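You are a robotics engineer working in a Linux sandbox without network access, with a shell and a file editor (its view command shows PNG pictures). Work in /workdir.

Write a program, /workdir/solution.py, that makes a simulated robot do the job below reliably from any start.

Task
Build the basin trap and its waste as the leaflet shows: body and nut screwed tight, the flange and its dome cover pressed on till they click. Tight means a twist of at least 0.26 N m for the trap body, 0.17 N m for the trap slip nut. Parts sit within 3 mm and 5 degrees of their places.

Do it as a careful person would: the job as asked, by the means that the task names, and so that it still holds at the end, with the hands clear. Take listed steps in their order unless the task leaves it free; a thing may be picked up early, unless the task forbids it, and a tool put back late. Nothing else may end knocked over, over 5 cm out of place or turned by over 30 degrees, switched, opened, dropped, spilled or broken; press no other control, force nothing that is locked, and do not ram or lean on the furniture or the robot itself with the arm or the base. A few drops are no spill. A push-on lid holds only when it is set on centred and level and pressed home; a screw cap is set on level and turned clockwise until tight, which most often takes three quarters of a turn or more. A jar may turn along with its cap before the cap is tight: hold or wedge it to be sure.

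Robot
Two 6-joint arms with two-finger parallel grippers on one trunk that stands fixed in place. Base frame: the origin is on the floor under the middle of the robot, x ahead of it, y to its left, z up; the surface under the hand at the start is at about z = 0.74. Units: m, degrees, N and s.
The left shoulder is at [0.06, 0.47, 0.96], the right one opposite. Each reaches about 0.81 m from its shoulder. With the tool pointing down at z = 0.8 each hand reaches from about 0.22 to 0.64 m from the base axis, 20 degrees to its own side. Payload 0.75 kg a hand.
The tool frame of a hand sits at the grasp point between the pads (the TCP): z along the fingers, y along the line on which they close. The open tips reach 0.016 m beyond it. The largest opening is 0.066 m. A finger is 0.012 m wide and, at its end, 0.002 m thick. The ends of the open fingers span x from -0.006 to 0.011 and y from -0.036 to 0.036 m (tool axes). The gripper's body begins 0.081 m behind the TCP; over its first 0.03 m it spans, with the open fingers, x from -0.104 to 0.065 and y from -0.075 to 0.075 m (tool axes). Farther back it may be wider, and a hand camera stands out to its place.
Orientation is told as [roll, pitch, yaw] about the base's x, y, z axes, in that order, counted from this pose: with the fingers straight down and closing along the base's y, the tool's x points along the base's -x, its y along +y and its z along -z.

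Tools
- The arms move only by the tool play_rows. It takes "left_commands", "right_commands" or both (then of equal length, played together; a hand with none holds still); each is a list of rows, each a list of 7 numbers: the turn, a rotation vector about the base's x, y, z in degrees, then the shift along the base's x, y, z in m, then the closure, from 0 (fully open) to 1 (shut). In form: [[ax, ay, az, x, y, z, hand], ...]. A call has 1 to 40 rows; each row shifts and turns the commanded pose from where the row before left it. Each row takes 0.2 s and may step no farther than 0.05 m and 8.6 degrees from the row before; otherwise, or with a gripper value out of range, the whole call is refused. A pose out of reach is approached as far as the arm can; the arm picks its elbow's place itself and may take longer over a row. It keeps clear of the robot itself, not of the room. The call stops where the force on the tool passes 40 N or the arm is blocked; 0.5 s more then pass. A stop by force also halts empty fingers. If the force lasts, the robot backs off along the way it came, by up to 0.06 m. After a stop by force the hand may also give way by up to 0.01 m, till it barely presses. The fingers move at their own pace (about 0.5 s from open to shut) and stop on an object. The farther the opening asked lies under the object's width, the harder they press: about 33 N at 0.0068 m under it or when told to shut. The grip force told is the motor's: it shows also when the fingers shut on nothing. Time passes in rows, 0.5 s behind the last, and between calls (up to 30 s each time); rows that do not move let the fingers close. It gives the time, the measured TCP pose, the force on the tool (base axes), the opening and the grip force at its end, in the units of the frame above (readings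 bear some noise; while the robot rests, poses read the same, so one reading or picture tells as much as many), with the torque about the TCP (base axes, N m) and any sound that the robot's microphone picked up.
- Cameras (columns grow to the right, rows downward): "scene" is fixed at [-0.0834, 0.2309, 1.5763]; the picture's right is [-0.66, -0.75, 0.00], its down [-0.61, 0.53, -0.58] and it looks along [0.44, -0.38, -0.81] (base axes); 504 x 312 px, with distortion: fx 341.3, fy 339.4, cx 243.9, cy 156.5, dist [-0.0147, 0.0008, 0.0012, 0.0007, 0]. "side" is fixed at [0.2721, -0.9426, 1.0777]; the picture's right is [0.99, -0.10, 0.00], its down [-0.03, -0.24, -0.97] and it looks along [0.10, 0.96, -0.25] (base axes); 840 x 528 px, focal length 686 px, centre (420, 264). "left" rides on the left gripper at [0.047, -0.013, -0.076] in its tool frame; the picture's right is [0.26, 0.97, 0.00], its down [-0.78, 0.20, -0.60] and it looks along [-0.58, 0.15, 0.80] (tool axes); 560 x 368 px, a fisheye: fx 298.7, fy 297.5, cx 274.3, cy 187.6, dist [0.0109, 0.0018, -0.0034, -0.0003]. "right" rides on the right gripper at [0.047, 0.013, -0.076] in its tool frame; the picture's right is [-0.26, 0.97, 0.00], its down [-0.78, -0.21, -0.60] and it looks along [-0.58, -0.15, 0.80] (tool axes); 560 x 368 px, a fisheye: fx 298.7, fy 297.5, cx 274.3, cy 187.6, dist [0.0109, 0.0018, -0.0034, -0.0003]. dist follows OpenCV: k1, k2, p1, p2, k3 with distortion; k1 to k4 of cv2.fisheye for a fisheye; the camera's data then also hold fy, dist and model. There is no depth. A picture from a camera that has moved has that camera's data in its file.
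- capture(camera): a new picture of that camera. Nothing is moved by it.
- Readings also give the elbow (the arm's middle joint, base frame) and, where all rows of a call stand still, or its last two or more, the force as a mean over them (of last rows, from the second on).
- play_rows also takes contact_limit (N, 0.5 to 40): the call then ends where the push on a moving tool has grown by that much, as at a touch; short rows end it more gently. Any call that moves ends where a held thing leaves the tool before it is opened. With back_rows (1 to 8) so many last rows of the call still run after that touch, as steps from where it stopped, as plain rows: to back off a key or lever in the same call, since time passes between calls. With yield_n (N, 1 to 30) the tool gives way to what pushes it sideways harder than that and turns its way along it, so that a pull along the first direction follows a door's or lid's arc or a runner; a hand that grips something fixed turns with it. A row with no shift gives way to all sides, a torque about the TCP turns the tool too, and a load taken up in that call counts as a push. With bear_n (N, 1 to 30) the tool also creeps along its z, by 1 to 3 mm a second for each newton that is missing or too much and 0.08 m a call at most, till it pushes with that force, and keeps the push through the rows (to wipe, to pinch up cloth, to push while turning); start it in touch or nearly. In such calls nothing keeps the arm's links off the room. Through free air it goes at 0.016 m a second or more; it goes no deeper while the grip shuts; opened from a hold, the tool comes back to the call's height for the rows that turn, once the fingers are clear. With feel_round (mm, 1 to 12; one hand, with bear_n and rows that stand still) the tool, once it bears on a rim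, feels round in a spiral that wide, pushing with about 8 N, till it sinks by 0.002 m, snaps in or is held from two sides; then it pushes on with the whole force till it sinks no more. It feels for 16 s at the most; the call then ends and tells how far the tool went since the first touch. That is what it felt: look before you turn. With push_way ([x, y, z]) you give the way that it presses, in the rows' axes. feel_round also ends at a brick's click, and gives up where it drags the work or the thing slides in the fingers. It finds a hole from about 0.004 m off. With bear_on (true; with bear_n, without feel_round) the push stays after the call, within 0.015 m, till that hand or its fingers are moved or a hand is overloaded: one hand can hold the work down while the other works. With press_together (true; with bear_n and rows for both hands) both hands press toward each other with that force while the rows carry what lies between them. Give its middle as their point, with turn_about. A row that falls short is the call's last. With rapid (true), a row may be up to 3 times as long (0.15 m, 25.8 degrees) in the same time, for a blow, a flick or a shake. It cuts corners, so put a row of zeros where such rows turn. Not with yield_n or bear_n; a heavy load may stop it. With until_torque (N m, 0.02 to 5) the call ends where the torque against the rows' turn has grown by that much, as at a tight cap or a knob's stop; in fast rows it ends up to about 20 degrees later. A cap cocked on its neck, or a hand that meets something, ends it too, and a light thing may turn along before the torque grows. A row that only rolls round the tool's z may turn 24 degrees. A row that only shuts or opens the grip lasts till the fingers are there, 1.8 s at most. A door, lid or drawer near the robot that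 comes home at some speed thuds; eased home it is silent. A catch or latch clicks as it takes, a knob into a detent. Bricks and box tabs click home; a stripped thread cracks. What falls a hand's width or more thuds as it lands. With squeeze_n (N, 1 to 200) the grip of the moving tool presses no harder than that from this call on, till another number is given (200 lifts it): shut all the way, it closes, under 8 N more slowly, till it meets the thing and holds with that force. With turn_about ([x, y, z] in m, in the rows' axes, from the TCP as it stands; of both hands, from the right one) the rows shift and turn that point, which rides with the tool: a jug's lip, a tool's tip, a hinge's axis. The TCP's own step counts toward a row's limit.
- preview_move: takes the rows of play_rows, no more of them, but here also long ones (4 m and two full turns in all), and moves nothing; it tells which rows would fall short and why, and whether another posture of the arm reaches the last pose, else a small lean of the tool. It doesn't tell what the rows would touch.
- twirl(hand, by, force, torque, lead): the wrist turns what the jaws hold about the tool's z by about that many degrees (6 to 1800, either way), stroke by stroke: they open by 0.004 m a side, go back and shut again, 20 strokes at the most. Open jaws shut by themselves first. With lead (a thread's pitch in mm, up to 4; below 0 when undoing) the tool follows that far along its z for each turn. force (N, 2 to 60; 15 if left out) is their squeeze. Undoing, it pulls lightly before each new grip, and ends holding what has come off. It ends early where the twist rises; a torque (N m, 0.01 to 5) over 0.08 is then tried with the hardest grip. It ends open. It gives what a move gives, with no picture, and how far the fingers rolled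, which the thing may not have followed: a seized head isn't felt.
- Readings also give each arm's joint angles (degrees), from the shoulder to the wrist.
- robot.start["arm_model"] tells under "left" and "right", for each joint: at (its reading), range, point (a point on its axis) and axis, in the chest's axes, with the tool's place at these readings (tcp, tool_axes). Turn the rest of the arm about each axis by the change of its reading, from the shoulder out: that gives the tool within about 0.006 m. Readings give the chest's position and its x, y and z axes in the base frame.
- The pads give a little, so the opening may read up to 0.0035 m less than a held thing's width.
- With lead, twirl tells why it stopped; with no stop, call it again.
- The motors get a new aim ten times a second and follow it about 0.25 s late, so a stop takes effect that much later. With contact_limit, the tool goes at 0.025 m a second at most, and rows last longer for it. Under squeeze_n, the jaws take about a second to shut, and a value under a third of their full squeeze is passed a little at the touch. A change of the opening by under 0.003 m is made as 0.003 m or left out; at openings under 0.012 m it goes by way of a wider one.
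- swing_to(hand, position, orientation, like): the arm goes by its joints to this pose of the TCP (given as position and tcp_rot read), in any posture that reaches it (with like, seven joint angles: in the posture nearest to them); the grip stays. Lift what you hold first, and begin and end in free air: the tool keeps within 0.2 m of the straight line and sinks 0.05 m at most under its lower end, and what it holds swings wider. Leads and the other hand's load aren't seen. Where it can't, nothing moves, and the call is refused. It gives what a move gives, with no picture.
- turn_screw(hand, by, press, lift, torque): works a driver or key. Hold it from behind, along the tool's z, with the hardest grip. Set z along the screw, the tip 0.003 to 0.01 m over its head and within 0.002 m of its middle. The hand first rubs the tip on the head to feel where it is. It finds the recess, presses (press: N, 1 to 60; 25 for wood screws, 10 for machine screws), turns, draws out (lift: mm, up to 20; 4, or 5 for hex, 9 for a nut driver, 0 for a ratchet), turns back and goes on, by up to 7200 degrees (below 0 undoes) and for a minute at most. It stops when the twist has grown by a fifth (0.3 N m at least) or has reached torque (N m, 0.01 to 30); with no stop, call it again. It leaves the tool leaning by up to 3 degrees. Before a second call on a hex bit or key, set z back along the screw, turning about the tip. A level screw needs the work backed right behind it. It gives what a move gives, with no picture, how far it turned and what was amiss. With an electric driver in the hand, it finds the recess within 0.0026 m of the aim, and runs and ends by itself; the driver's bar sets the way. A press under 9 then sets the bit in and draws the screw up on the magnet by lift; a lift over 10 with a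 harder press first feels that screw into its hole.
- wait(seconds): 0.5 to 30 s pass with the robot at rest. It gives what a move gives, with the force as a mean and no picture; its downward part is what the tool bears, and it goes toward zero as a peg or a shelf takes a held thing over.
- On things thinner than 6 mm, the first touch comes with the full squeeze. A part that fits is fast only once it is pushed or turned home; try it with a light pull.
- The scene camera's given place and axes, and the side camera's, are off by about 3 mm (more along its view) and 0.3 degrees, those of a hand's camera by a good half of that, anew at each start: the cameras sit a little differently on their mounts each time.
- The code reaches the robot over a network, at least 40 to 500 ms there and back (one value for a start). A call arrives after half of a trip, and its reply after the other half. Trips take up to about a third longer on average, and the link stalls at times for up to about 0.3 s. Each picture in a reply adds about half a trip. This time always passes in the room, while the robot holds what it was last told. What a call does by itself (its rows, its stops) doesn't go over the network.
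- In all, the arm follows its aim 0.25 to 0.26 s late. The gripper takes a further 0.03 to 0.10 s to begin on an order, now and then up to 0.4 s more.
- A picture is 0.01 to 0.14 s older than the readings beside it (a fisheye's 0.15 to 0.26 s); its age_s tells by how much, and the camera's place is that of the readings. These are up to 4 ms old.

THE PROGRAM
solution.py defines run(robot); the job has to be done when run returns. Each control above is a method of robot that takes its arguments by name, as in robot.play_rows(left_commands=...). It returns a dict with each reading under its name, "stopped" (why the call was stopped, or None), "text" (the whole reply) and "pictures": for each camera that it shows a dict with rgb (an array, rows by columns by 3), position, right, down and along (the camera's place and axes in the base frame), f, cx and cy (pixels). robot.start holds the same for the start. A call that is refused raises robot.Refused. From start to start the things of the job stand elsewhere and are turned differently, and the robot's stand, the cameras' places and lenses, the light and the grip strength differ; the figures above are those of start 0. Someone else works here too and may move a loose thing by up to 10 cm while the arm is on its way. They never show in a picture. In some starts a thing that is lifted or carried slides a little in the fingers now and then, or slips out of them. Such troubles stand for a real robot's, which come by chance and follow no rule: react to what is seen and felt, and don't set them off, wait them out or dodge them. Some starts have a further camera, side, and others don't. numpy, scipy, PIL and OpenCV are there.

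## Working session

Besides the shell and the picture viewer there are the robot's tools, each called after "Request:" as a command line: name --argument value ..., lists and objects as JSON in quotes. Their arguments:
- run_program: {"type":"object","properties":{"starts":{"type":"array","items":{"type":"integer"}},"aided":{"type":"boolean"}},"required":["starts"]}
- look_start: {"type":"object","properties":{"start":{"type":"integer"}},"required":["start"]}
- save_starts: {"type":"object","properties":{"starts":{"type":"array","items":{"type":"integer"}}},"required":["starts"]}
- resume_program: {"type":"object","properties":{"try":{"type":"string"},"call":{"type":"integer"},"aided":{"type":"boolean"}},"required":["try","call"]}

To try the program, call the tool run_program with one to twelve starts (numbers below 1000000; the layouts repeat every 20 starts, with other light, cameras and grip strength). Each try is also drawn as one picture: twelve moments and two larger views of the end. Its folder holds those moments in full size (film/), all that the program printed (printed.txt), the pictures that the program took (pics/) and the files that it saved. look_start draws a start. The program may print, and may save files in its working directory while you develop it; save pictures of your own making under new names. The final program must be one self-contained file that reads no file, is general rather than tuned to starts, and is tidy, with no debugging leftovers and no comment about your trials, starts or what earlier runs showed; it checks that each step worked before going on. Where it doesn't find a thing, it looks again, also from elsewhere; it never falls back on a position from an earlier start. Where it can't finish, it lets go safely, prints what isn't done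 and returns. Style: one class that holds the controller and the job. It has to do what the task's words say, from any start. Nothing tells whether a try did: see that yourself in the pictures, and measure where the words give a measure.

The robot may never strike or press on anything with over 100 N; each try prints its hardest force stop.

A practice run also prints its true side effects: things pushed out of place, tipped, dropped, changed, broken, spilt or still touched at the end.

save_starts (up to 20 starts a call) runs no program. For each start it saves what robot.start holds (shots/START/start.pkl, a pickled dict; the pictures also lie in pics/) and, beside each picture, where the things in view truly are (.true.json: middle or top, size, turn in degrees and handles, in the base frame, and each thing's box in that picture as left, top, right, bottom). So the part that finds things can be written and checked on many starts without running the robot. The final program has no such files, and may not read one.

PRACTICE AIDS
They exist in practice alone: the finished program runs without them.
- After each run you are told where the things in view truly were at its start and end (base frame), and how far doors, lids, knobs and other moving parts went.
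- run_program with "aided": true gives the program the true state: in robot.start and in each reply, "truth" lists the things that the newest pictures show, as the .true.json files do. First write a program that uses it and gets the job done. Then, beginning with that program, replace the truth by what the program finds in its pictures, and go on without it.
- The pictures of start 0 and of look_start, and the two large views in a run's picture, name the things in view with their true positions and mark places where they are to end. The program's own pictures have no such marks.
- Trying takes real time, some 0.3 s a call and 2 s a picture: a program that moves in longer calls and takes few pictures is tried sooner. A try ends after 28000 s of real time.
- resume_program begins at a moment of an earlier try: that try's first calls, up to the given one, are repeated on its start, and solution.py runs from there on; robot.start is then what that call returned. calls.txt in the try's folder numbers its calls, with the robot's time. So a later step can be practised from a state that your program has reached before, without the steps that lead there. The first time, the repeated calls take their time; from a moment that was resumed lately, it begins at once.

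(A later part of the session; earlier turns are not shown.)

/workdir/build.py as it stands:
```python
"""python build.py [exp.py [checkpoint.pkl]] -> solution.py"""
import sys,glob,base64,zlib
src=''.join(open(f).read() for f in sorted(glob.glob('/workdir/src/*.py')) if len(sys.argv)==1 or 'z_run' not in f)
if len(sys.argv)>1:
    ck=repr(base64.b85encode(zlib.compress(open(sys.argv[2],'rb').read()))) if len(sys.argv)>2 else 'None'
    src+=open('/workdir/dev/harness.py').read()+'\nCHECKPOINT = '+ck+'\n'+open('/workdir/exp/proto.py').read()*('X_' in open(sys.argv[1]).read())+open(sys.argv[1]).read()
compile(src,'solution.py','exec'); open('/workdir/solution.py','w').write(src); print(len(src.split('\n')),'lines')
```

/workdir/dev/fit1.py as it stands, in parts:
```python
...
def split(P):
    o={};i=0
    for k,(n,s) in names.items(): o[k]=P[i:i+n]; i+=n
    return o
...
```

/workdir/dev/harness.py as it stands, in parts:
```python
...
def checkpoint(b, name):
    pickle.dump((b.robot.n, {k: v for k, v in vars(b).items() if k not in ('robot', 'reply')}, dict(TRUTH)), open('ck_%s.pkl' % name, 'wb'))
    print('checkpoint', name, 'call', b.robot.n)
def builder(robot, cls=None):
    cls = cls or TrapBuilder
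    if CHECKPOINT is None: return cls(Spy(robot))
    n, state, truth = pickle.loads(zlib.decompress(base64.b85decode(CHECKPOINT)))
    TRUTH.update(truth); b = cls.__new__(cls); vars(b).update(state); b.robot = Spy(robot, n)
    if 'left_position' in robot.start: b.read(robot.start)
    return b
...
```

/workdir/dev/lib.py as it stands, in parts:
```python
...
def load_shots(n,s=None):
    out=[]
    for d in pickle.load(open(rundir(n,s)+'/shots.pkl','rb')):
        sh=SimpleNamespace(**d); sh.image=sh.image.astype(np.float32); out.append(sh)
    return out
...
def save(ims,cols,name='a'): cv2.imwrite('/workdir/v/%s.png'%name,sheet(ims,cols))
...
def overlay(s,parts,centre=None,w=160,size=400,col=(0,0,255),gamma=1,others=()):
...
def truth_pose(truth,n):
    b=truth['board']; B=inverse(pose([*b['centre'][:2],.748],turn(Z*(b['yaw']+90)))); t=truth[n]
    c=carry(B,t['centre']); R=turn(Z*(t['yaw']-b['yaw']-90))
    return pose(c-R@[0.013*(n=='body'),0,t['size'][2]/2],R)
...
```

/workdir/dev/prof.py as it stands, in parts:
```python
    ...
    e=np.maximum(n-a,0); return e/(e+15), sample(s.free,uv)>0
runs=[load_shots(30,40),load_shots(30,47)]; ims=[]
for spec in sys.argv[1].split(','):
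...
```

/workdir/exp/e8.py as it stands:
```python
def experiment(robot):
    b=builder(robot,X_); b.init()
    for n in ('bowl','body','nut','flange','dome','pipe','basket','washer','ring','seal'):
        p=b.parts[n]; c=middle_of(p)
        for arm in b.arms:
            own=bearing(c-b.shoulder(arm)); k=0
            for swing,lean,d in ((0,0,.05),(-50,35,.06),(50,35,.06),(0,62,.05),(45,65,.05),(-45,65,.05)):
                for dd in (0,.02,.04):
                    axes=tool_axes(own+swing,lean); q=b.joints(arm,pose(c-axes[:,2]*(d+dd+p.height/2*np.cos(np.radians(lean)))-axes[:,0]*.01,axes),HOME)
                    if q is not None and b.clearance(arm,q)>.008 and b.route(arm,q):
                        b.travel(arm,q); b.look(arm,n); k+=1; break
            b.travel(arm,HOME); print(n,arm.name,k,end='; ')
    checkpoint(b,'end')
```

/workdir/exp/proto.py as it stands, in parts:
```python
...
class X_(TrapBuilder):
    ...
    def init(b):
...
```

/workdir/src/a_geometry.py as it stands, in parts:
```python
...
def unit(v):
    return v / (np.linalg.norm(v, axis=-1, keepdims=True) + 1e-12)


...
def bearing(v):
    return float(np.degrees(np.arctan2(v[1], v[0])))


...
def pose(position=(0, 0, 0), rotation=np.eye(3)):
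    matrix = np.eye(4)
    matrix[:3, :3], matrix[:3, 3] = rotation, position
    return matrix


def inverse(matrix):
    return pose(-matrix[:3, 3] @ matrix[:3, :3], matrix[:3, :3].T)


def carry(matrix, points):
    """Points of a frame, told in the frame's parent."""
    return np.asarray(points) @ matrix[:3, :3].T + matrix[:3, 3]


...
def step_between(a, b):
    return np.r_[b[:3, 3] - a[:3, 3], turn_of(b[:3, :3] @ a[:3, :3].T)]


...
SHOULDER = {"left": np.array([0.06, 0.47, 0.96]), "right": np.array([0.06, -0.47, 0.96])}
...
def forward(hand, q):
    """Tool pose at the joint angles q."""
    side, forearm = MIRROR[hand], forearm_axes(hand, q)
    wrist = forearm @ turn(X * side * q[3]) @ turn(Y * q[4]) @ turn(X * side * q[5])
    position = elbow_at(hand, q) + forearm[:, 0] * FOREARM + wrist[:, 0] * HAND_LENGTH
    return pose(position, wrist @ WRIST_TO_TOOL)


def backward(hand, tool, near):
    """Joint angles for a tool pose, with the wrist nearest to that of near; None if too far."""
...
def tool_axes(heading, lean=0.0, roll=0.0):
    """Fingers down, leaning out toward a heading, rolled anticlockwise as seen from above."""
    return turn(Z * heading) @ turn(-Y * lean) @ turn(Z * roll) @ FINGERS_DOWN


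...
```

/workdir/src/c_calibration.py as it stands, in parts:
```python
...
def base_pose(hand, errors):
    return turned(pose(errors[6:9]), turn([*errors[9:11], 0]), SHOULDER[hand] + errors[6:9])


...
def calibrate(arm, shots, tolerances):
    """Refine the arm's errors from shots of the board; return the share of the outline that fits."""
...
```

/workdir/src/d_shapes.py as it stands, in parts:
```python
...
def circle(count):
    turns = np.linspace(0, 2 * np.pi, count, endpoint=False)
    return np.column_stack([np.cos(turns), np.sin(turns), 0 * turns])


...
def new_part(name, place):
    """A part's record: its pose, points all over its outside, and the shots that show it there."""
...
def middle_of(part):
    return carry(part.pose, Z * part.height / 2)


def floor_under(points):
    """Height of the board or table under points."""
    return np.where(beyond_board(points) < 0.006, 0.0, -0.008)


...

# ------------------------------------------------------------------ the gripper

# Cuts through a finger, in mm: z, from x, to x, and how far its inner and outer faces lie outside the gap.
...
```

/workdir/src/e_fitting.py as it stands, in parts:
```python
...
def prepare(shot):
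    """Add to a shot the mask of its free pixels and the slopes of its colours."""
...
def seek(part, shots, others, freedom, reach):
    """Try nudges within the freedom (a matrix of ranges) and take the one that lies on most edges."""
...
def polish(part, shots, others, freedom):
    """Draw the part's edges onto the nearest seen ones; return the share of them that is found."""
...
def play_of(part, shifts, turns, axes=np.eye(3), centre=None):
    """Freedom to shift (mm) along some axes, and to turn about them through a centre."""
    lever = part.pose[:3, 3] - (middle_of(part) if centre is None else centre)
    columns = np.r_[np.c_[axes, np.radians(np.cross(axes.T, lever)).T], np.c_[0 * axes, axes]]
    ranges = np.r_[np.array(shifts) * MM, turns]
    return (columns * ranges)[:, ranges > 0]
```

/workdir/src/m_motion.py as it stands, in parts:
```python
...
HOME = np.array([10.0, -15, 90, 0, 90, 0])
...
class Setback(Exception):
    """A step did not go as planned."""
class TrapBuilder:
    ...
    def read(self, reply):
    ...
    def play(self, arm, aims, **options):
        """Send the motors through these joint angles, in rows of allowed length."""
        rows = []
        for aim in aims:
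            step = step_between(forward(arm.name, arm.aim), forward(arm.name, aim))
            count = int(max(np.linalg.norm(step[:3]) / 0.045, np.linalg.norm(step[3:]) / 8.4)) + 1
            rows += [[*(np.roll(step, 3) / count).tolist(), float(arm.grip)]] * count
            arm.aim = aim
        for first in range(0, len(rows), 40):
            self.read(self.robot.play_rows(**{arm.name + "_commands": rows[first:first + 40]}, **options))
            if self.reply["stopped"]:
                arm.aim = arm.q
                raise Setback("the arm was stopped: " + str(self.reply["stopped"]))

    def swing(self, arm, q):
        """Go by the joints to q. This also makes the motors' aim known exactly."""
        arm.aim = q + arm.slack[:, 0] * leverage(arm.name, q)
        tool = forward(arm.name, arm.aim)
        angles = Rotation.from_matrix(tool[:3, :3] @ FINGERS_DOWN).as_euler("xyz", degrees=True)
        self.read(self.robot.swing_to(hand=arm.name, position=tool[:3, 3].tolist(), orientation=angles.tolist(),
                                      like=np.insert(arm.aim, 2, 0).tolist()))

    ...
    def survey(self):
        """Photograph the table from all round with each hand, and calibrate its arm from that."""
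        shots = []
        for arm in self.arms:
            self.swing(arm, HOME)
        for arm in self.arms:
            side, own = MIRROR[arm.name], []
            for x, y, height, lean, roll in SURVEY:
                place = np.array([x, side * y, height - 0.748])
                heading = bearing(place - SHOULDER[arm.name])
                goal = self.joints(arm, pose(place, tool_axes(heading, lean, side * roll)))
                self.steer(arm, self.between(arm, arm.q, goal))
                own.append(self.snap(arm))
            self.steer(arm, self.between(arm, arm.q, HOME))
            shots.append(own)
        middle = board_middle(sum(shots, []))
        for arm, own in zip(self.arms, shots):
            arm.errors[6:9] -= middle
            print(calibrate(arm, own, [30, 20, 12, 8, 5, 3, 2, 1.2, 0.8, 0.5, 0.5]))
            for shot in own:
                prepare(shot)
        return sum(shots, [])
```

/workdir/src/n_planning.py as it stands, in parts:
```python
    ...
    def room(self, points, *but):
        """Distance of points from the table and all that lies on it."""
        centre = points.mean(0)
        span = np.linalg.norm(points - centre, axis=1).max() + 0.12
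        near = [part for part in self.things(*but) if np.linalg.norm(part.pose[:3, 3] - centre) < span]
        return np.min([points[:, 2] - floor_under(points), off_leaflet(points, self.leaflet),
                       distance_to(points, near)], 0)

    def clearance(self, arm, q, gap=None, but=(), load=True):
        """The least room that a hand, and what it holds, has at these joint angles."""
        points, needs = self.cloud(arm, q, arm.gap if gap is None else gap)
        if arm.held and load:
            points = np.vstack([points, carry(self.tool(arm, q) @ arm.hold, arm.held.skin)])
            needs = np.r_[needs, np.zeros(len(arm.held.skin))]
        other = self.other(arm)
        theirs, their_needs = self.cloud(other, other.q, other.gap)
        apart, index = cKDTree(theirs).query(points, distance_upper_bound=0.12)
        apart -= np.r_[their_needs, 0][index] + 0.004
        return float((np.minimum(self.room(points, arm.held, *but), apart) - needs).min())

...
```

```bash
cd /workdir && python - <<'EOF'
import pickle,sys,glob,numpy as np
np.set_printoptions(precision=1,suppress=True,linewidth=200)
for st,h,a,b in ((40,'left',29,40),(40,'right',40,56),(47,'right',84,102)):
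    L=pickle.load(open('/workdir/runs/030_start%d/log.pkl'%st,'rb')); print(st,h); t=0
    for i,(name,kw,r,n) in enumerate(L):
        if name=='stiff' and r['h']==h and a<=n<=b:
            c=L[i-1]; rows=len(c[1][h+'_commands']); print(n,'aim',r['aim'],'q-aim',r['q']-r['aim'],rows,'rows',round(c[2]['time']-t-.5-.2*rows,1),[l for l in c[2]['text'].split('\n') if not l.startswith(('left','right','chest','time'))])
        if 'time' in r and name=='stiff' or name=='capture': pass
        if name=='stiff': t=L[i-1][2]['time']
EOF
```

```text
40 left
30 aim [ 54.7  50.2  54.9  37.4  63.  -73.8] q-aim [ 0.1  1.   0.7 -0.2 -0.  -0.1] 27 rows 2.4 []
32 aim [ 78.7  51.2  54.6 -34.   63.3  79.8] q-aim [ 0.   1.5  0.3  0.1 -0.   0.1] 26 rows 0.4 []
34 aim [ 66.7  39.8 102.3   2.3 -22.6   2.1] q-aim [ 0.1  0.9  0.8  1.   0.2 -0.7] 31 rows 0.5 []
36 aim [ 85.5  53.8  74.8 -84.3  57.8 126. ] q-aim [-0.  -5.2  2.3  3.6  0.5 -5.5] 32 rows -0.3 []
39 aim [  47.9   54.3   74.2   85.8   57.1 -118.6] q-aim [ 0.1 -4.6  1.5 -3.2  0.   5. ] 7 rows 9.2 []
40 right
42 aim [55.4 22.2 99.5  0.5 55.5  0.1] q-aim [-0.1  1.4 -0.1 -0.1  0.3  0.1] 18 rows 0.2 []
44 aim [ 75.6  14.4 123.2 -53.   40.3 111.5] q-aim [-0.   1.3  0.4  0.  -0.2 -0. ] 21 rows 0.4 []
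46 aim [  35.3   14.   122.8   53.8   40.4 -110.9] q-aim [ 0.1  0.8  0.7  0.1 -0.3 -0.2] 37 rows 0.5 []
48 aim [ 55.4  24.2 153.7   0.6 -62.1   0.2] q-aim [-0.1  0.5 -0.2  0.1  0.3  0.6] 28 rows 0.5 []
50 aim [  22.5   31.7  131.1   94.1   60.4 -160.8] q-aim [ 0.   0.5  0.4 -0.1 -0.1 -0. ] 37 rows 0.6 []
53 aim [ 88.5  31.9 130.5 -92.8  60.8 161.2] q-aim [ -36.7  -19.5    8.8  180.8  -16.9 -284.3] 15 rows 4.0 []
55 aim [ 10.  -14.8  86.9  -0.6  90.8   0.7] q-aim [  41.8   27.2   52.4   88.1  -46.8 -123.7] 39 rows -7.3 []
47 right
88 aim [56.1 44.7 62.7  3.  70.6 -4. ] q-aim [ 0.1  1.8 -0.8  0.1  0.6  0.1] 23 rows 0.3 []
90 aim [ 70.6  32.5  95.1 -43.9  44.8  92.6] q-aim [ 0.   1.6 -0.1  0.8  0.3 -0.7] 19 rows 0.8 []
92 aim [ 42.1  32.5  94.5  49.2  45.2 -99.9] q-aim [ 0.4  0.9  0.4 -0.5 -0.2  0.4] 34 rows 0.8 []
94 aim [ 56.4  33.2 127.4   2.7 -43.3  -3.6] q-aim [ 0.1  0.7  0.   0.   0.9 -0.2] 27 rows 0.8 []
96 aim [  30.8   41.   107.2   95.6   58.9 -149.4] q-aim [ 0.3  0.8  0.2 -0.3 -0.3  0.3] 35 rows 0.8 []
99 aim [ 79.7  42.8 105.  -91.7  58.1 141.6] q-aim [-0.  -1.7  0.5  1.7 -0.1 -2.8] 12 rows 9.1 []
101 aim [ 10.  -15.1  89.2  -0.4  90.1   0.4] q-aim [ 0.6  1.4 -3.4 -0.4  2.8  0.3] 36 rows 0.7 []
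```

```bash
cd /workdir && python - <<'EOF'
import pickle,sys,glob,numpy as np
np.set_printoptions(precision=1,suppress=True,linewidth=200)
for st,ns in ((40,(36,52,53,55)),(47,(36,98,99))):
    L=pickle.load(open('/workdir/runs/030_start%d/log.pkl'%st,'rb'))
    for name,kw,r,n in L:
        if name=='play_rows' and n in ns:
            h='left' if 'left_commands' in kw else 'right'
            print(st,n,len(kw[h+'_commands']),r['stopped'],[l for l in r['text'].split('\n') if not any(w in l for w in ('_position','_rot','_force','_torque','_gap','_elbow','chest')) and not l.startswith('right' if h=='left' else 'left')])
EOF
sed -n 34,38p runs/030_start40/calls.txt | cut -c1-200
```

```text
40 36 32 None ['time: 91.9', 'left_joint angles: [85.5, 48.7, 0.0, 77.0, -80.7, 58.3, 120.4]', "left hand out of reach, approached as far as the arm can: row 28 (row 28: the arm would meet the robot's body; short by 0.024 m and 0.0 degrees)", "left joints allow a turn about the tool's z of: [0.0, -50.0]"]
40 52 40 None ['time: 148.6', 'right_joint angles: [40.6, 15.3, 0.0, 132.2, 38.4, 60.9, -63.6]', "right hand out of reach, approached as far as the arm can: row 18 (row 18: the arm would meet the robot's body; short by 0.009 m and 5.0 degrees)", "right joints allow a turn about the tool's z of: [10.0, 0.0]"]
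40 53 15 None ['time: 151.2', 'right_joint angles: [51.8, 12.4, 0.0, 139.2, 88.0, 43.9, -123.1]', "right hand out of reach, approached as far as the arm can: row 10 (row 10: the arm would meet the robot's body; short by 0.016 m and 1.0 degrees)", "right joints allow a turn about the tool's z of: [0.0, 0.0]"]
40 55 39 None ['time: 152.2', 'right_joint angles: [51.8, 12.5, 0.0, 139.3, 87.5, 43.9, -123.0]', "right hand out of reach, approached as far as the arm can: row 1 (row 1: the arm would meet the robot's body; short by 0.007 m and 7.0 degrees)", "right joints allow a turn about the tool's z of: [0.0, 0.0]"]
47 36 27 None ['time: 94.8', 'left_joint angles: [60.9, 21.3, 0.0, 145.1, -2.2, -48.0, -1.4]', "left hand out of reach, approached as far as the arm can: row 24 (row 24: the arm would meet the robot's body; short by 0.021 m and 0.0 degrees)", "left joints allow a turn about the tool's z of: [0.0, -10.0]"]
47 98 40 None ['time: 262.5', 'right_joint angles: [73.7, 29.4, 0.0, 107.3, -61.8, 58.1, 94.2]', "right joints allow a turn about the tool's z of: [80.0, -120.0]"]
47 99 12 None ['time: 265.0', 'right_joint angles: [79.7, 41.1, 0.0, 105.4, -89.9, 58.0, 138.7]', "right hand out of reach, approached as far as the arm can: row 9 (row 9: the arm would meet the robot's body; short by 0.018 m and 0.0 degrees)", "right joints allow a turn about the tool's z of: [30.0, -90.0]"]
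34 85.3 s play_rows
35 85.3 s capture
36 91.9 s play_rows
37 92.0 s capture
38 101.0 s play_rows
```

```bash
cd /workdir && python - <<'EOF'
exec(open('/workdir/dev/lib.py').read())
import json
j=json.load(open('start0/pics/000_side.json')); print(j.keys())
R=np.column_stack([j[k] for k in('right','down','along')]); c=np.array(j['position'])
for z in (.84,.86,.88,.9):
    print(z,[ (lambda d:(c+d*(z-c[2])/d[2]).round(3).tolist())(R@[(u-420)/686,(v-264)/686,1]) for u,v in ((305,202),(305,225),(228,500),(110,203))])
EOF
cat > exp/e9.py <<'EOF'
def experiment(robot):
    b=builder(robot,X_); L,R=b.arms
    for a in b.arms: b.swing(a,HOME)
    T0=forward('right',R.aim); print(T0[:3,3], robot.start.keys(), robot.start['arm_model'].keys())
    for lean in (0,80):
      for x,y in ((.05,-.15),(.12,-.1),(.16,-.1),(.2,-.1),(.23,-.1),(.26,-.1),(.3,-.1),(.35,-.1),(.4,-.1),(.2,.0),(.2,-.25)):
        T=pose([x,y,1.05],tool_axes(0 if lean else bearing(np.array([x,y,0])-SHOULDER['right']),lean)); st=step_between(T0,T)
        if backward('right',T,HOME) is None: continue
        rows=[[*np.roll(st,3)/4,0]]*4+[[0,0,0,0,0,-.01,0]]*29
        r=b.robot.preview_move(right_commands=[[float(v) for v in row] for row in rows]); print(lean,x,y,r['text'][:230].replace('\n',' | '))
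EOF
python build.py exp/e9.py
```

```text
dict_keys(['position', 'right', 'down', 'along', 'f', 'cx', 'cy', 'age_s'])
0.84 [[0.177, 0.564, 0.84], [0.192, 0.297, 0.84], [0.196, -0.57, 0.84], [-0.242, 0.594, 0.84]]
0.86 [[0.185, 0.437, 0.86], [0.199, 0.193, 0.86], [0.202, -0.601, 0.86], [-0.199, 0.465, 0.86]]
0.88 [[0.193, 0.31, 0.88], [0.206, 0.088, 0.88], [0.209, -0.632, 0.88], [-0.156, 0.335, 0.88]]
0.9 [[0.201, 0.183, 0.9], [0.212, -0.016, 0.9], [0.215, -0.664, 0.9], [-0.113, 0.206, 0.9]]
1028 lines
```

Request:
run_program --starts '[41]'

```text
start 41: the program ran to its end; ended at 9 s after 24 calls; force stops 0; side effects: none; picture: runs/031_start41/film.png
truly, at the start (base frame, m): trap bowl middle [0.326, 0.047, 0.773], turned -19.0 degrees; large trap seal middle [0.369, 0.145, 0.757], turned -90.0 degrees; trap inlet pipe middle [0.567, 0.005, 0.8], turned -14.0 degrees; trap cone washer middle [0.434, 0.235, 0.758], turned -90.0 degrees; trap slip ring middle [0.354, 0.235, 0.756], turned -90.0 degrees; hair catcher basket middle [0.501, 0.216, 0.767], turned 50.0 degrees; trap body middle [0.491, -0.09, 0.776], turned -16.0 degrees; trap slip nut middle [0.348, -0.146, 0.76], turned 142.0 degrees; basin waste flange middle [0.477, -0.297, 0.764], turned -13.0 degrees; waste dome cover middle [0.333, -0.278, 0.752], turned -24.0 degrees; teal work board middle [0.444, 0.01, 0.753], turned -90.0 degrees
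truly, at the end (base frame, m): trap bowl middle [0.326, 0.047, 0.773], turned -19.0 degrees; large trap seal middle [0.369, 0.145, 0.757], turned -90.0 degrees; trap inlet pipe middle [0.567, 0.005, 0.8], turned -14.0 degrees; trap cone washer middle [0.434, 0.235, 0.758], turned -90.0 degrees; trap slip ring middle [0.354, 0.235, 0.756], turned -90.0 degrees; hair catcher basket middle [0.501, 0.216, 0.767], turned 50.0 degrees; trap body middle [0.491, -0.09, 0.776], turned -16.0 degrees; trap slip nut middle [0.348, -0.146, 0.76], turned 142.0 degrees; basin waste flange middle [0.477, -0.297, 0.764], turned -13.0 degrees; waste dome cover middle [0.333, -0.278, 0.752], turned -24.0 degrees
7, 28, 29, 30, 31, 32, 33 (row 21: the arm would meet the robot's body; short by 0.006 m and 0.0 degrees; no clear posture reaches the last pose from here)
80 0.12 -0.1 right hand would fall short: row 21, 22, 23, 24, 25, 26, 27, 28, 29, 30, 31, 32, 33 (row 21: the arm would meet the robot's body; short by 0.006 m and 0.0 degrees; no clear posture reaches the last pose from here)
80 0.16 -0.1 right hand would fall short: row 21, 22, 23, 24, 25, 26, 27, 28, 29, 30, 31, 32, 33 (row 21: the arm would meet the robot's body; short by 0.006 m and 0.0 degrees; no clear posture reaches the last pose from here)
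80 0.2 -0.1 right hand would fall short: row 21, 22, 23, 24, 25, 26, 27, 28, 29, 30, 31, 32, 33 (row 21: the arm would meet the robot's body; short by 0.006 m and 0.0 degrees; no clear posture reaches the last pose from here)
80 0.23 -0.1 right hand would fall short: row 21, 22, 23, 24, 25, 26, 27, 28, 29, 30, 31, 32, 33 (row 21: the arm would meet the robot's body; short by 0.006 m and 0.0 degrees; no clear posture reaches the last pose from here)
80 0.26 -0.1 right hand would fall short: row 21, 22, 23, 24, 25, 26, 27, 28, 29, 30, 31, 32, 33 (row 21: the arm would meet the robot's body; short by 0.006 m and 0.0 degrees; no clear posture reaches the last pose from here)
80 0.3 -0.1 right hand would fall short: row 25, 26, 27, 28, 29, 30, 31, 32, 33 (row 25: the arm would meet the robot's body; short by 0.011 m and 0.0 degrees; no clear posture reaches the last pose from here; it does with the tool turned by 
80 0.35 -0.1 right hand would fall short: row 26, 27, 28, 29, 30, 31, 32, 33 (row 26: the arm would meet the robot's body; short by 0.011 m and 0.0 degrees; no clear posture reaches the last pose from here; it does with the tool turned by [0.0
80 0.4 -0.1 right hand would fall short: row 32, 33 (row 32: the arm would meet the robot's body; short by 0.006 m and 0.0 degrees; no clear posture reaches the last pose from here; it does with the tool turned by [-2.0, 11.0, -10.0] degrees 
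80 0.2 0.0 right hand would fall short: row 21, 22, 23, 24, 25, 26, 27, 28, 29, 30, 31, 32, 33 (row 21: the arm would meet the robot's body; short by 0.006 m and 0.0 degrees; no clear posture reaches the last pose from here)
80 0.2 -0.25 right hand would fall short: row 21, 22, 23, 24, 25, 26, 27, 28, 29, 30, 31, 32, 33 (row 21: the arm would meet the robot's body; short by 0.006 m and 0.0 degrees; no clear posture reaches the last pose from here)
cpu 0.1 calls 25 pictures 0
```

```bash
cd /workdir && sed -E 's/row ([0-9]+, )+[0-9]+ //' runs/031_start41/printed.txt | cut -c1-200 | head -13; python - <<'EOF'
exec(open('/workdir/dev/lib.py').read())
# platform outline in the start pictures of several starts
ims=[]
import json
for s in (0,1,2,5,6,9):
    f=glob.glob(f'/workdir/shots/{s}/pics/*scene.png')[0]; j=json.load(open(f[:-4]+'.json')); im=cv2.resize(cv2.imread(f),None,fx=1.05,fy=1.05); R=np.column_stack([j[k] for k in('right','down','along')])
    for x in (.15,.2):
        p=(np.array([[x,y,.85] for y in np.arange(-.6,.6,.02)])-j['position'])@R
        for u in p[p[:,2]>.1]: cv2.circle(im,(int(1.05*(u[0]/u[2]*j['f']+j['cx'])),int(1.05*(u[1]/u[2]*j['f']+j['cy']))),1,(0,0,255),-1)
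    ims.append(im)
save(ims,3)
EOF
```

```text
[ 0.38 -0.41  1.16] dict_keys(['stopped', 'text', 'time', 'left_position', 'left_tcp_rot', 'left_ft_force', 'left_torque', 'left_finger_gap', 'left_grasp_force', 'left_joint angles', 'left_elbow', 'ri
0 0.05 -0.15 right hand would fall short: (row 24: the arm would meet the robot's body; short by 0.004 m and 0.0 degrees; no clear posture reaches the last pose from here)
0 0.12 -0.1 right hand would fall short: (row 24: the arm would meet the robot's body; short by 0.004 m and 0.0 degrees; no clear posture reaches the last pose from here)
0 0.16 -0.1 right hand would fall short: (row 24: the arm would meet the robot's body; short by 0.004 m and 0.0 degrees; no clear posture reaches the last pose from here)
0 0.2 -0.1 right hand would fall short: (row 24: the arm would meet the robot's body; short by 0.004 m and 0.0 degrees; no clear posture reaches the last pose from here)
0 0.23 -0.1 right hand would fall short: (row 28: the arm would meet the robot's body; short by 0.004 m and 0.0 degrees; no clear posture reaches the last pose from here; it does with the tool turned 
0 0.26 -0.1 every row is in reach
0 0.3 -0.1 every row is in reach
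0 0.35 -0.1 every row is in reach
0 0.4 -0.1 every row is in reach
0 0.2 0.0 right hand would fall short: (row 24: the arm would meet the robot's body; short by 0.004 m and 0.0 degrees; no clear posture reaches the last pose from here)
0 0.2 -0.25 right hand would fall short: (row 24: the arm would meet the robot's body; short by 0.004 m and 0.0 degrees; no clear posture reaches the last pose from here)
80 0.05 -0.15 right hand would fall short: (row 21: the arm would meet the robot's body; short by 0.006 m and 0.0 degrees; no clear posture reaches the last pose from here)
```

View /workdir/v/a.png

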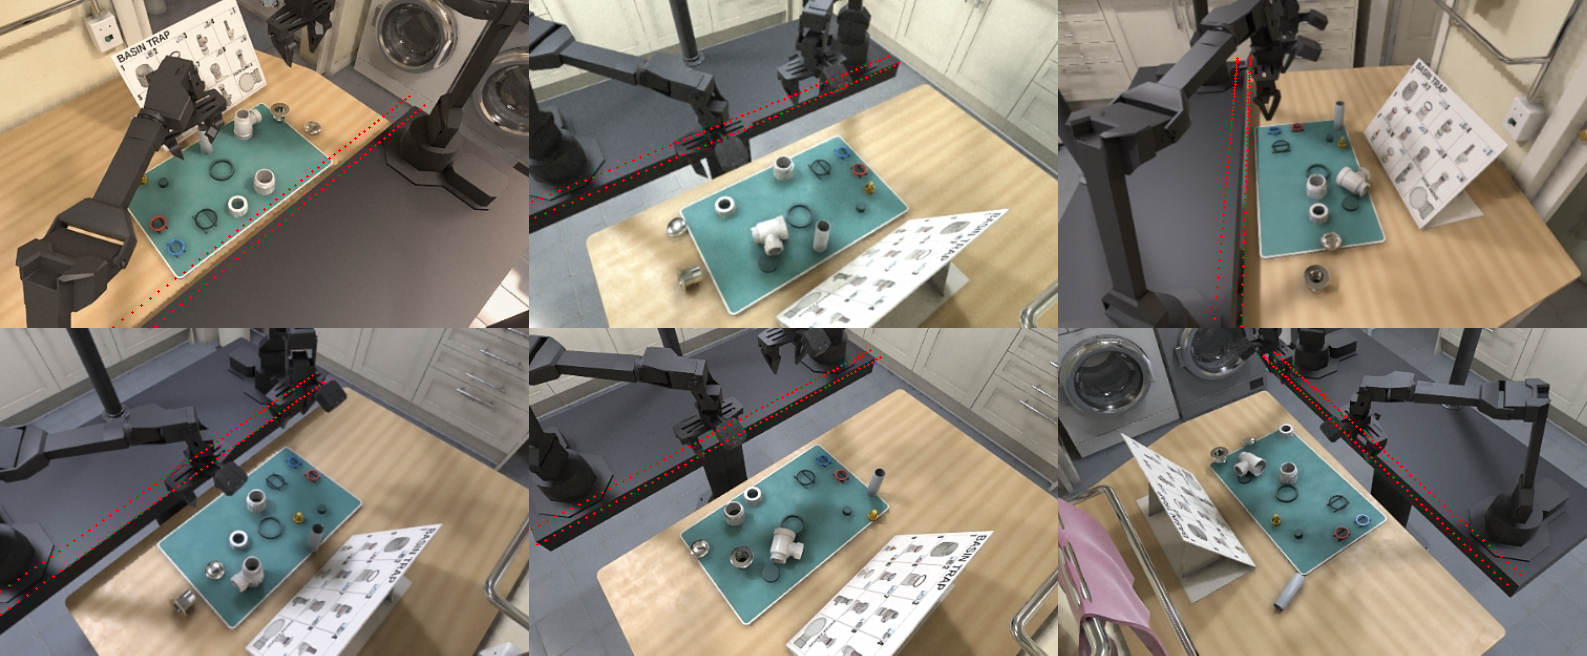

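```bash
cd /workdir && python - <<'EOF'
import re
p='src/n_planning.py'; s=open(p).read()
s=s.replace("""        return float((np.minimum(self.room(points, arm.held, *but), apart) - needs).min())""",
"""        own = off_platform(carry(inverse(base_pose(arm.name, arm.errors)), points))
        return float((np.min([self.room(points, arm.held, *but), apart, own], 0) - needs).min())""")
open(p,'w').write(s)
p='src/d_shapes.py'; s=open(p).read()
s=s.replace("""# ------------------------------------------------------------------ the gripper
""","""def off_platform(points):
    \"\"\"Signed distance of points in the robot's frame from the slab that bears its arms.\"\"\"
    return np.maximum(points[:, 0] - 0.215, points[:, 2] - 0.835)


# ------------------------------------------------------------------ the gripper
""")
open(p,'w').write(s)
p='src/m_motion.py'; s=open(p).read()
s=s.replace("""            if self.reply["stopped"]:
                arm.aim = arm.q
                raise Setback("the arm was stopped: " + str(self.reply["stopped"]))""","""            if self.reply["stopped"] or "out of reach" in self.reply["text"]:
                arm.aim = arm.q
                raise Setback("the arm was stopped: " + str(self.reply["stopped"] or "out of reach"))""")
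s=s.replace("print(calibrate(arm, own, [30, 20, 12, 8, 5, 3, 2, 1.2, 0.8, 0.5, 0.5]))","calibrate(arm, own, [30, 20, 12, 8, 5, 3, 2, 1.2, 0.8, 0.5, 0.5])")
open(p,'w').write(s)
p='exp/e8.py'; s=open(p).read()
s=s.replace("b=builder(robot,X_); b.init()","b=builder(robot,X_); b.refit=lambda p,shots,F:(seek(p,shots,[],F,10),polish(p,shots,[],F)); b.init()").replace("    checkpoint(b,'end')\n","")
s=s.replace("'bowl','body','nut',","'body',")
open(p,'w').write(s)
EOF
python build.py exp/e8.py
```

```text
1036 lines
```

Request:
run_program --starts '[40,47]' --aided true

```text
start 40: the program ran to its end; ended at 529 s after 151 calls; force stops 0; side effects: none; picture: runs/032_start40/film.png
truly, at the start (base frame, m): trap bowl middle [0.298, -0.126, 0.773], turned -74.0 degrees; large trap seal middle [0.319, 0.054, 0.757], turned -91.0 degrees; trap inlet pipe middle [0.5, -0.082, 0.8], turned 155.0 degrees; trap cone washer middle [0.386, 0.153, 0.758], turned -91.0 degrees; trap slip ring middle [0.306, 0.155, 0.756], turned -91.0 degrees; hair catcher basket middle [0.533, 0.115, 0.767], turned -171.0 degrees; trap body middle [0.484, -0.222, 0.789], turned -91.0 degrees; trap slip nut middle [0.294, -0.03, 0.76], turned -161.0 degrees; basin waste flange middle [0.452, -0.327, 0.771], turned -118.0 degrees; waste dome cover middle [0.359, -0.381, 0.747], turned -157.0 degrees; teal work board middle [0.392, -0.072, 0.753], turned -91.0 degrees; basin trap leaflet middle [0.686, -0.196, 0.873], turned -87.0 degrees
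truly, at the end (base frame, m): trap bowl middle [0.298, -0.126, 0.773], turned -74.0 degrees; large trap seal middle [0.319, 0.054, 0.757], turned -91.0 degrees; trap inlet pipe middle [0.5, -0.082, 0.8], turned 155.0 degrees; trap cone washer middle [0.386, 0.153, 0.758], turned -91.0 degrees; trap slip ring middle [0.306, 0.155, 0.756], turned -91.0 degrees; hair catcher basket middle [0.533, 0.115, 0.767], turned -171.0 degrees; trap body middle [0.484, -0.222, 0.789], turned -91.0 degrees; trap slip nut middle [0.294, -0.03, 0.76], turned -161.0 degrees; basin waste flange middle [0.452, -0.327, 0.771], turned -118.0 degrees; waste dome cover middle [0.359, -0.381, 0.747], turned -157.0 degrees
truly, parts that move: heated towel rail switch slides from 0 (shut) to 13 (open) mm: 0 at the start, 0 to 0 on the way, 0 at the end
body left 1; body right 6; flange left 0; flange right 6; dome left 0; dome right 3; pipe left 3; pipe right 5; basket left 5; basket right 1; washer left 5; washer right 1; ring left 4; ring right 2; seal left 4; seal right 3; cpu 19.1 calls 229 pictures 62

start 47: the program ran to its end; ended at 482 s after 136 calls; force stops 0; side effects: none; picture: runs/032_start47/film.png
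truly, at the start (base frame, m): trap bowl middle [0.29, 0.069, 0.773], turned 32.0 degrees; large trap seal middle [0.319, 0.184, 0.757], turned -90.0 degrees; trap inlet pipe middle [0.506, 0.128, 0.8], turned -112.0 degrees; trap cone washer middle [0.384, 0.285, 0.758], turned -90.0 degrees; trap slip ring middle [0.304, 0.285, 0.756], turned -90.0 degrees; hair catcher basket middle [0.54, 0.249, 0.767], turned 57.0 degrees; trap body middle [0.489, -0.088, 0.789], turned -90.0 degrees; trap slip nut middle [0.347, -0.02, 0.76], turned -12.0 degrees; basin waste flange middle [0.286, -0.255, 0.763], turned 76.0 degrees; waste dome cover middle [0.345, -0.127, 0.755], turned 76.0 degrees; teal work board middle [0.394, 0.06, 0.753], turned -90.0 degrees; basin trap leaflet middle [0.688, -0.001, 0.873], turned -85.0 degrees
truly, at the end (base frame, m): trap bowl middle [0.29, 0.069, 0.773], turned 32.0 degrees; large trap seal middle [0.319, 0.184, 0.757], turned -90.0 degrees; trap inlet pipe middle [0.506, 0.128, 0.8], turned -112.0 degrees; trap cone washer middle [0.384, 0.285, 0.758], turned -90.0 degrees; trap slip ring middle [0.304, 0.285, 0.756], turned -90.0 degrees; hair catcher basket middle [0.54, 0.249, 0.767], turned 57.0 degrees; trap body middle [0.489, -0.088, 0.789], turned -90.0 degrees; trap slip nut middle [0.347, -0.02, 0.76], turned -12.0 degrees; basin waste flange middle [0.286, -0.255, 0.763], turned 76.0 degrees; waste dome cover middle [0.345, -0.127, 0.755], turned 76.0 degrees
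body left 2; body right 5; flange left 0; flange right 3; dome left 3; dome right 4; pipe left 6; pipe right 2; basket left 6; basket right 0; washer left 4; washer right 1; ring left 3; ring right 0; seal left 4; seal right 0; cpu 16.9 calls 206 pictures 56
```

```bash
cd /workdir; sed -i 's/load_shots(30,40),load_shots(30,47)/load_shots(32,40),load_shots(32,47)/; s/        print(.   shifts.,np.array(dz))/        pass/' dev/prof.py && python dev/prof.py dome,basket,washer,ring,seal
```

```text
dome 3 0.56 free z [-0.02 -0.01  0.2 ]
dome 7 0.6 free z [-0.03 -0.02  0.3 ]
   rims (25.8,8.4):0.46 (24.0,6.0):0.31 (24.0,3.4):0.30 (6.2,12.2):0.26 (23.8,-0.4):0.25 (25.4,0.2):0.25 (25.8,-2.2):0.25 (17.6,7.0):0.24 (13.2,14.8):0.24 (0.2,11.2):0.24 (28.4,0.0):0.23 (16.8,14.4):0.21
   sil 0:24.4 1:25.2 2:25.4 3:25.4 4:25.6 5:25.8 6:26.2 7:26.2 8:26.2 9:26.0 10:26.0 11:26.2 12:26.2 13:25.6 14:24.8
basket 6 0.6 free z [-0.12 -0.03  0.5 ]
basket 6 0.61 free z [-0.24  0.08  0.57]
   rims (11.6,14.2):0.61 (5.0,38.6):0.43 (1.0,-3.7):0.33 (13.2,1.9):0.33 (6.3,7.9):0.31 (6.3,12.8):0.28 (0.0,38.2):0.27 (6.9,-0.4):0.26 (10.9,9.5):0.26 (6.6,15.8):0.25 (4.3,12.2):0.24 (8.6,0.3):0.23
   sil 4:12.9 8:13.2 12:13.2 16:5.9 20:5.9 24:5.6 28:5.9 32:5.9 36:5.6
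washer 6 0.84 free z [-0.08  0.03  0.18]
washer 5 0.84 free z [-0.07  0.02  0.23]
   rims (16.1,7.2):0.65 (20.1,6.8):0.61 (16.1,1.2):0.39 (19.1,0.4):0.38 (20.5,2.6):0.29 (24.1,-4.0):0.23 (22.9,10.4):0.18
   sil 0:19.1 1:19.3 2:19.3 3:19.5 4:19.9 5:20.1 6:20.3
ring 6 0.82 free z [0.   0.01 0.09]
ring 3 0.82 free z [-0.04  0.05  0.14]
   rims (16.3,3.2):0.67 (20.3,2.6):0.55 (20.3,0.6):0.46 (13.5,-0.6):0.28 (23.1,-4.0):0.27
   sil 0:20.1 1:20.3 2:20.3
seal 7 0.77 free z [-0.01 -0.03  0.14]
seal 4 0.73 free z [-0.04  0.07  0.15]
   rims (28.8,3.0):0.53 (25.0,4.2):0.45 (24.8,0.6):0.42 (27.2,-0.8):0.35 (28.0,-2.2):0.33 (31.0,-4.0):0.26 (20.6,4.6):0.24 (20.6,-1.0):0.17 (30.8,7.0):0.14
   sil 0:28.6 1:28.6 2:28.6 3:28.6
```

View /workdir/v/a.png

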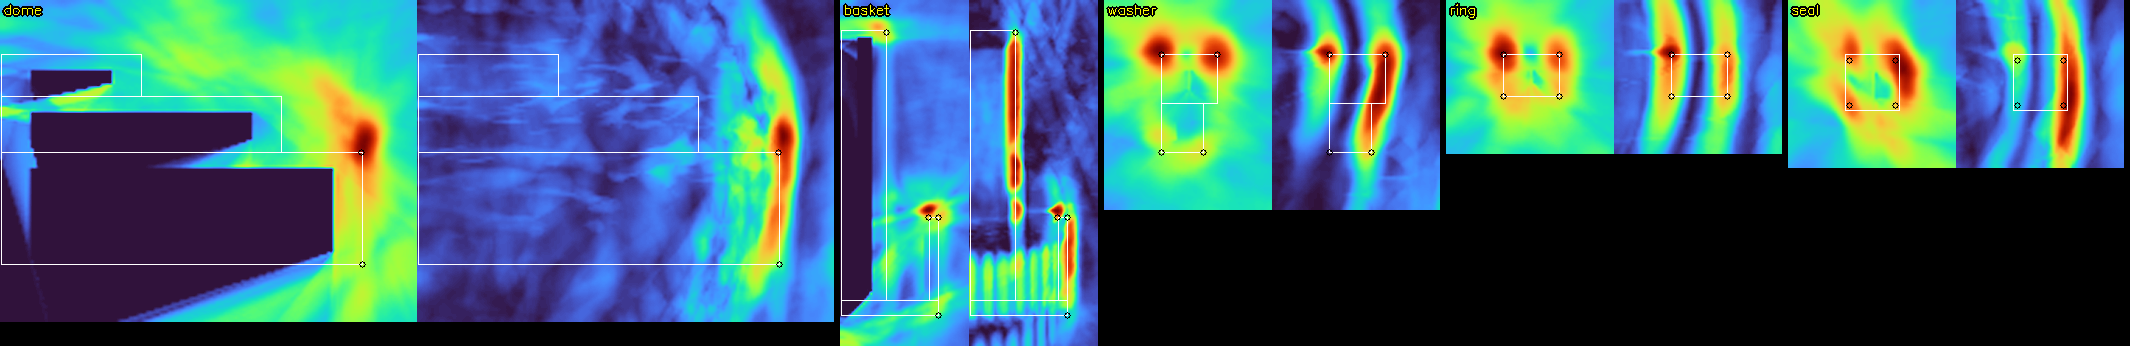

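```bash
cd /workdir && python dev/prof.py flange,body,body1,pipe | grep -v free; python - <<'EOF'
exec(open('/workdir/dev/lib.py').read())
ims=[]
for n in ('dome','flange'):
    c=[]
    for S in (load_shots(32,40),load_shots(32,47)):
        ss=[s for s in S if s.tag==n]
        for s in ss: prepare(s)
        p=new_part(n,truth_pose(ss[0].truth,n)); p.pose[2,3]=float(floor_under(p.pose[:3,3])); F=play_of(p,[2,2,0],[0,0,0]); seek(p,ss,[],F,8); polish(p,ss,[],F)
        c+=[(unit(s.camera[:3,3]-middle_of(p))[2],s,p) for s in ss]
    c.sort(key=lambda x:x[0]); print([round(x[0],2) for x in c])
    ims+=[overlay(s,[p]*(k%2),middle_of(p),w=170,size=400) for k,(_,s,p) in enumerate([c[0],c[0],c[1],c[-1]])]
save(ims,4)
EOF
```

```text
   rims (28.2,45.8):0.45 (13.7,43.2):0.42 (16.0,46.2):0.42 (28.5,43.2):0.42 (19.0,19.1):0.32 (20.3,18.1):0.32 (10.4,13.2):0.31 (9.4,17.1):0.31 (11.1,10.5):0.30 (10.4,20.8):0.28 (18.3,43.5):0.27 (19.6,42.9):0.26
   sil 4:20.0 8:18.3 12:18.6 16:19.0 20:18.6 24:18.6 28:18.6 32:24.9 36:18.3 40:27.2 44:28.9
   rims (17.6,81.8):0.55 (29.1,15.1):0.49 (20.5,81.8):0.47 (19.9,68.3):0.41 (25.8,16.8):0.37 (19.9,71.6):0.34 (19.9,74.5):0.34 (14.3,59.0):0.33 (29.4,1.0):0.30 (18.6,56.7):0.28 (24.8,65.3):0.28 (20.5,10.5):0.27
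   sil 4:29.4 8:29.4 12:29.1 16:29.1 20:28.1 24:25.8 28:26.1 32:25.8 36:26.1 40:26.1 44:26.1 47:26.1 51:26.1 55:26.1 59:26.1 63:25.8 67:24.5 71:20.2 75:19.9 79:20.5
   rims (19.2,55.9):0.41 (15.3,55.6):0.40 (20.9,38.8):0.35 (17.3,40.7):0.30 (14.3,40.1):0.29 (12.6,41.1):0.29 (15.0,52.6):0.29 (10.3,42.4):0.25 (13.6,44.7):0.20 (18.2,19.9):0.17 (16.6,15.7):0.17 (11.7,36.4):0.16
   sil 22:23.2 26:18.2 30:18.2 34:17.6 38:17.9 42:21.9 46:21.6 50:21.6 54:21.6
   rims (13.5,105.2):0.49 (11.6,91.0):0.28 (16.2,1.9):0.23 (11.2,87.7):0.23 (16.2,39.9):0.14 (16.2,32.6):0.14 (16.2,35.6):0.14 (16.2,28.3):0.14 (16.2,26.0):0.13 (16.2,44.8):0.12 (16.2,51.1):0.12 (16.2,47.8):0.12
   sil 4:16.2 8:16.2 12:16.2 16:16.2 20:15.8 24:15.8 28:15.8 32:16.2 36:15.8 40:15.8 44:15.5 47:16.2 51:16.2 55:15.8 59:15.8 63:15.8 67:15.8 71:15.8 75:15.8 79:15.8 83:15.8 87:15.5 91:15.8 95:15.8 99:15.8 103:15.8
[np.float64(0.23), np.float64(0.27), np.float64(0.63), np.float64(0.65), np.float64(0.66), np.float64(0.68), np.float64(0.68), np.float64(0.69), np.float64(0.96), np.float64(0.96)]
[np.float64(0.17), np.float64(0.2), np.float64(0.21), np.float64(0.65), np.float64(0.67), np.float64(0.67), np.float64(0.71), np.float64(0.97), np.float64(0.97)]
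```

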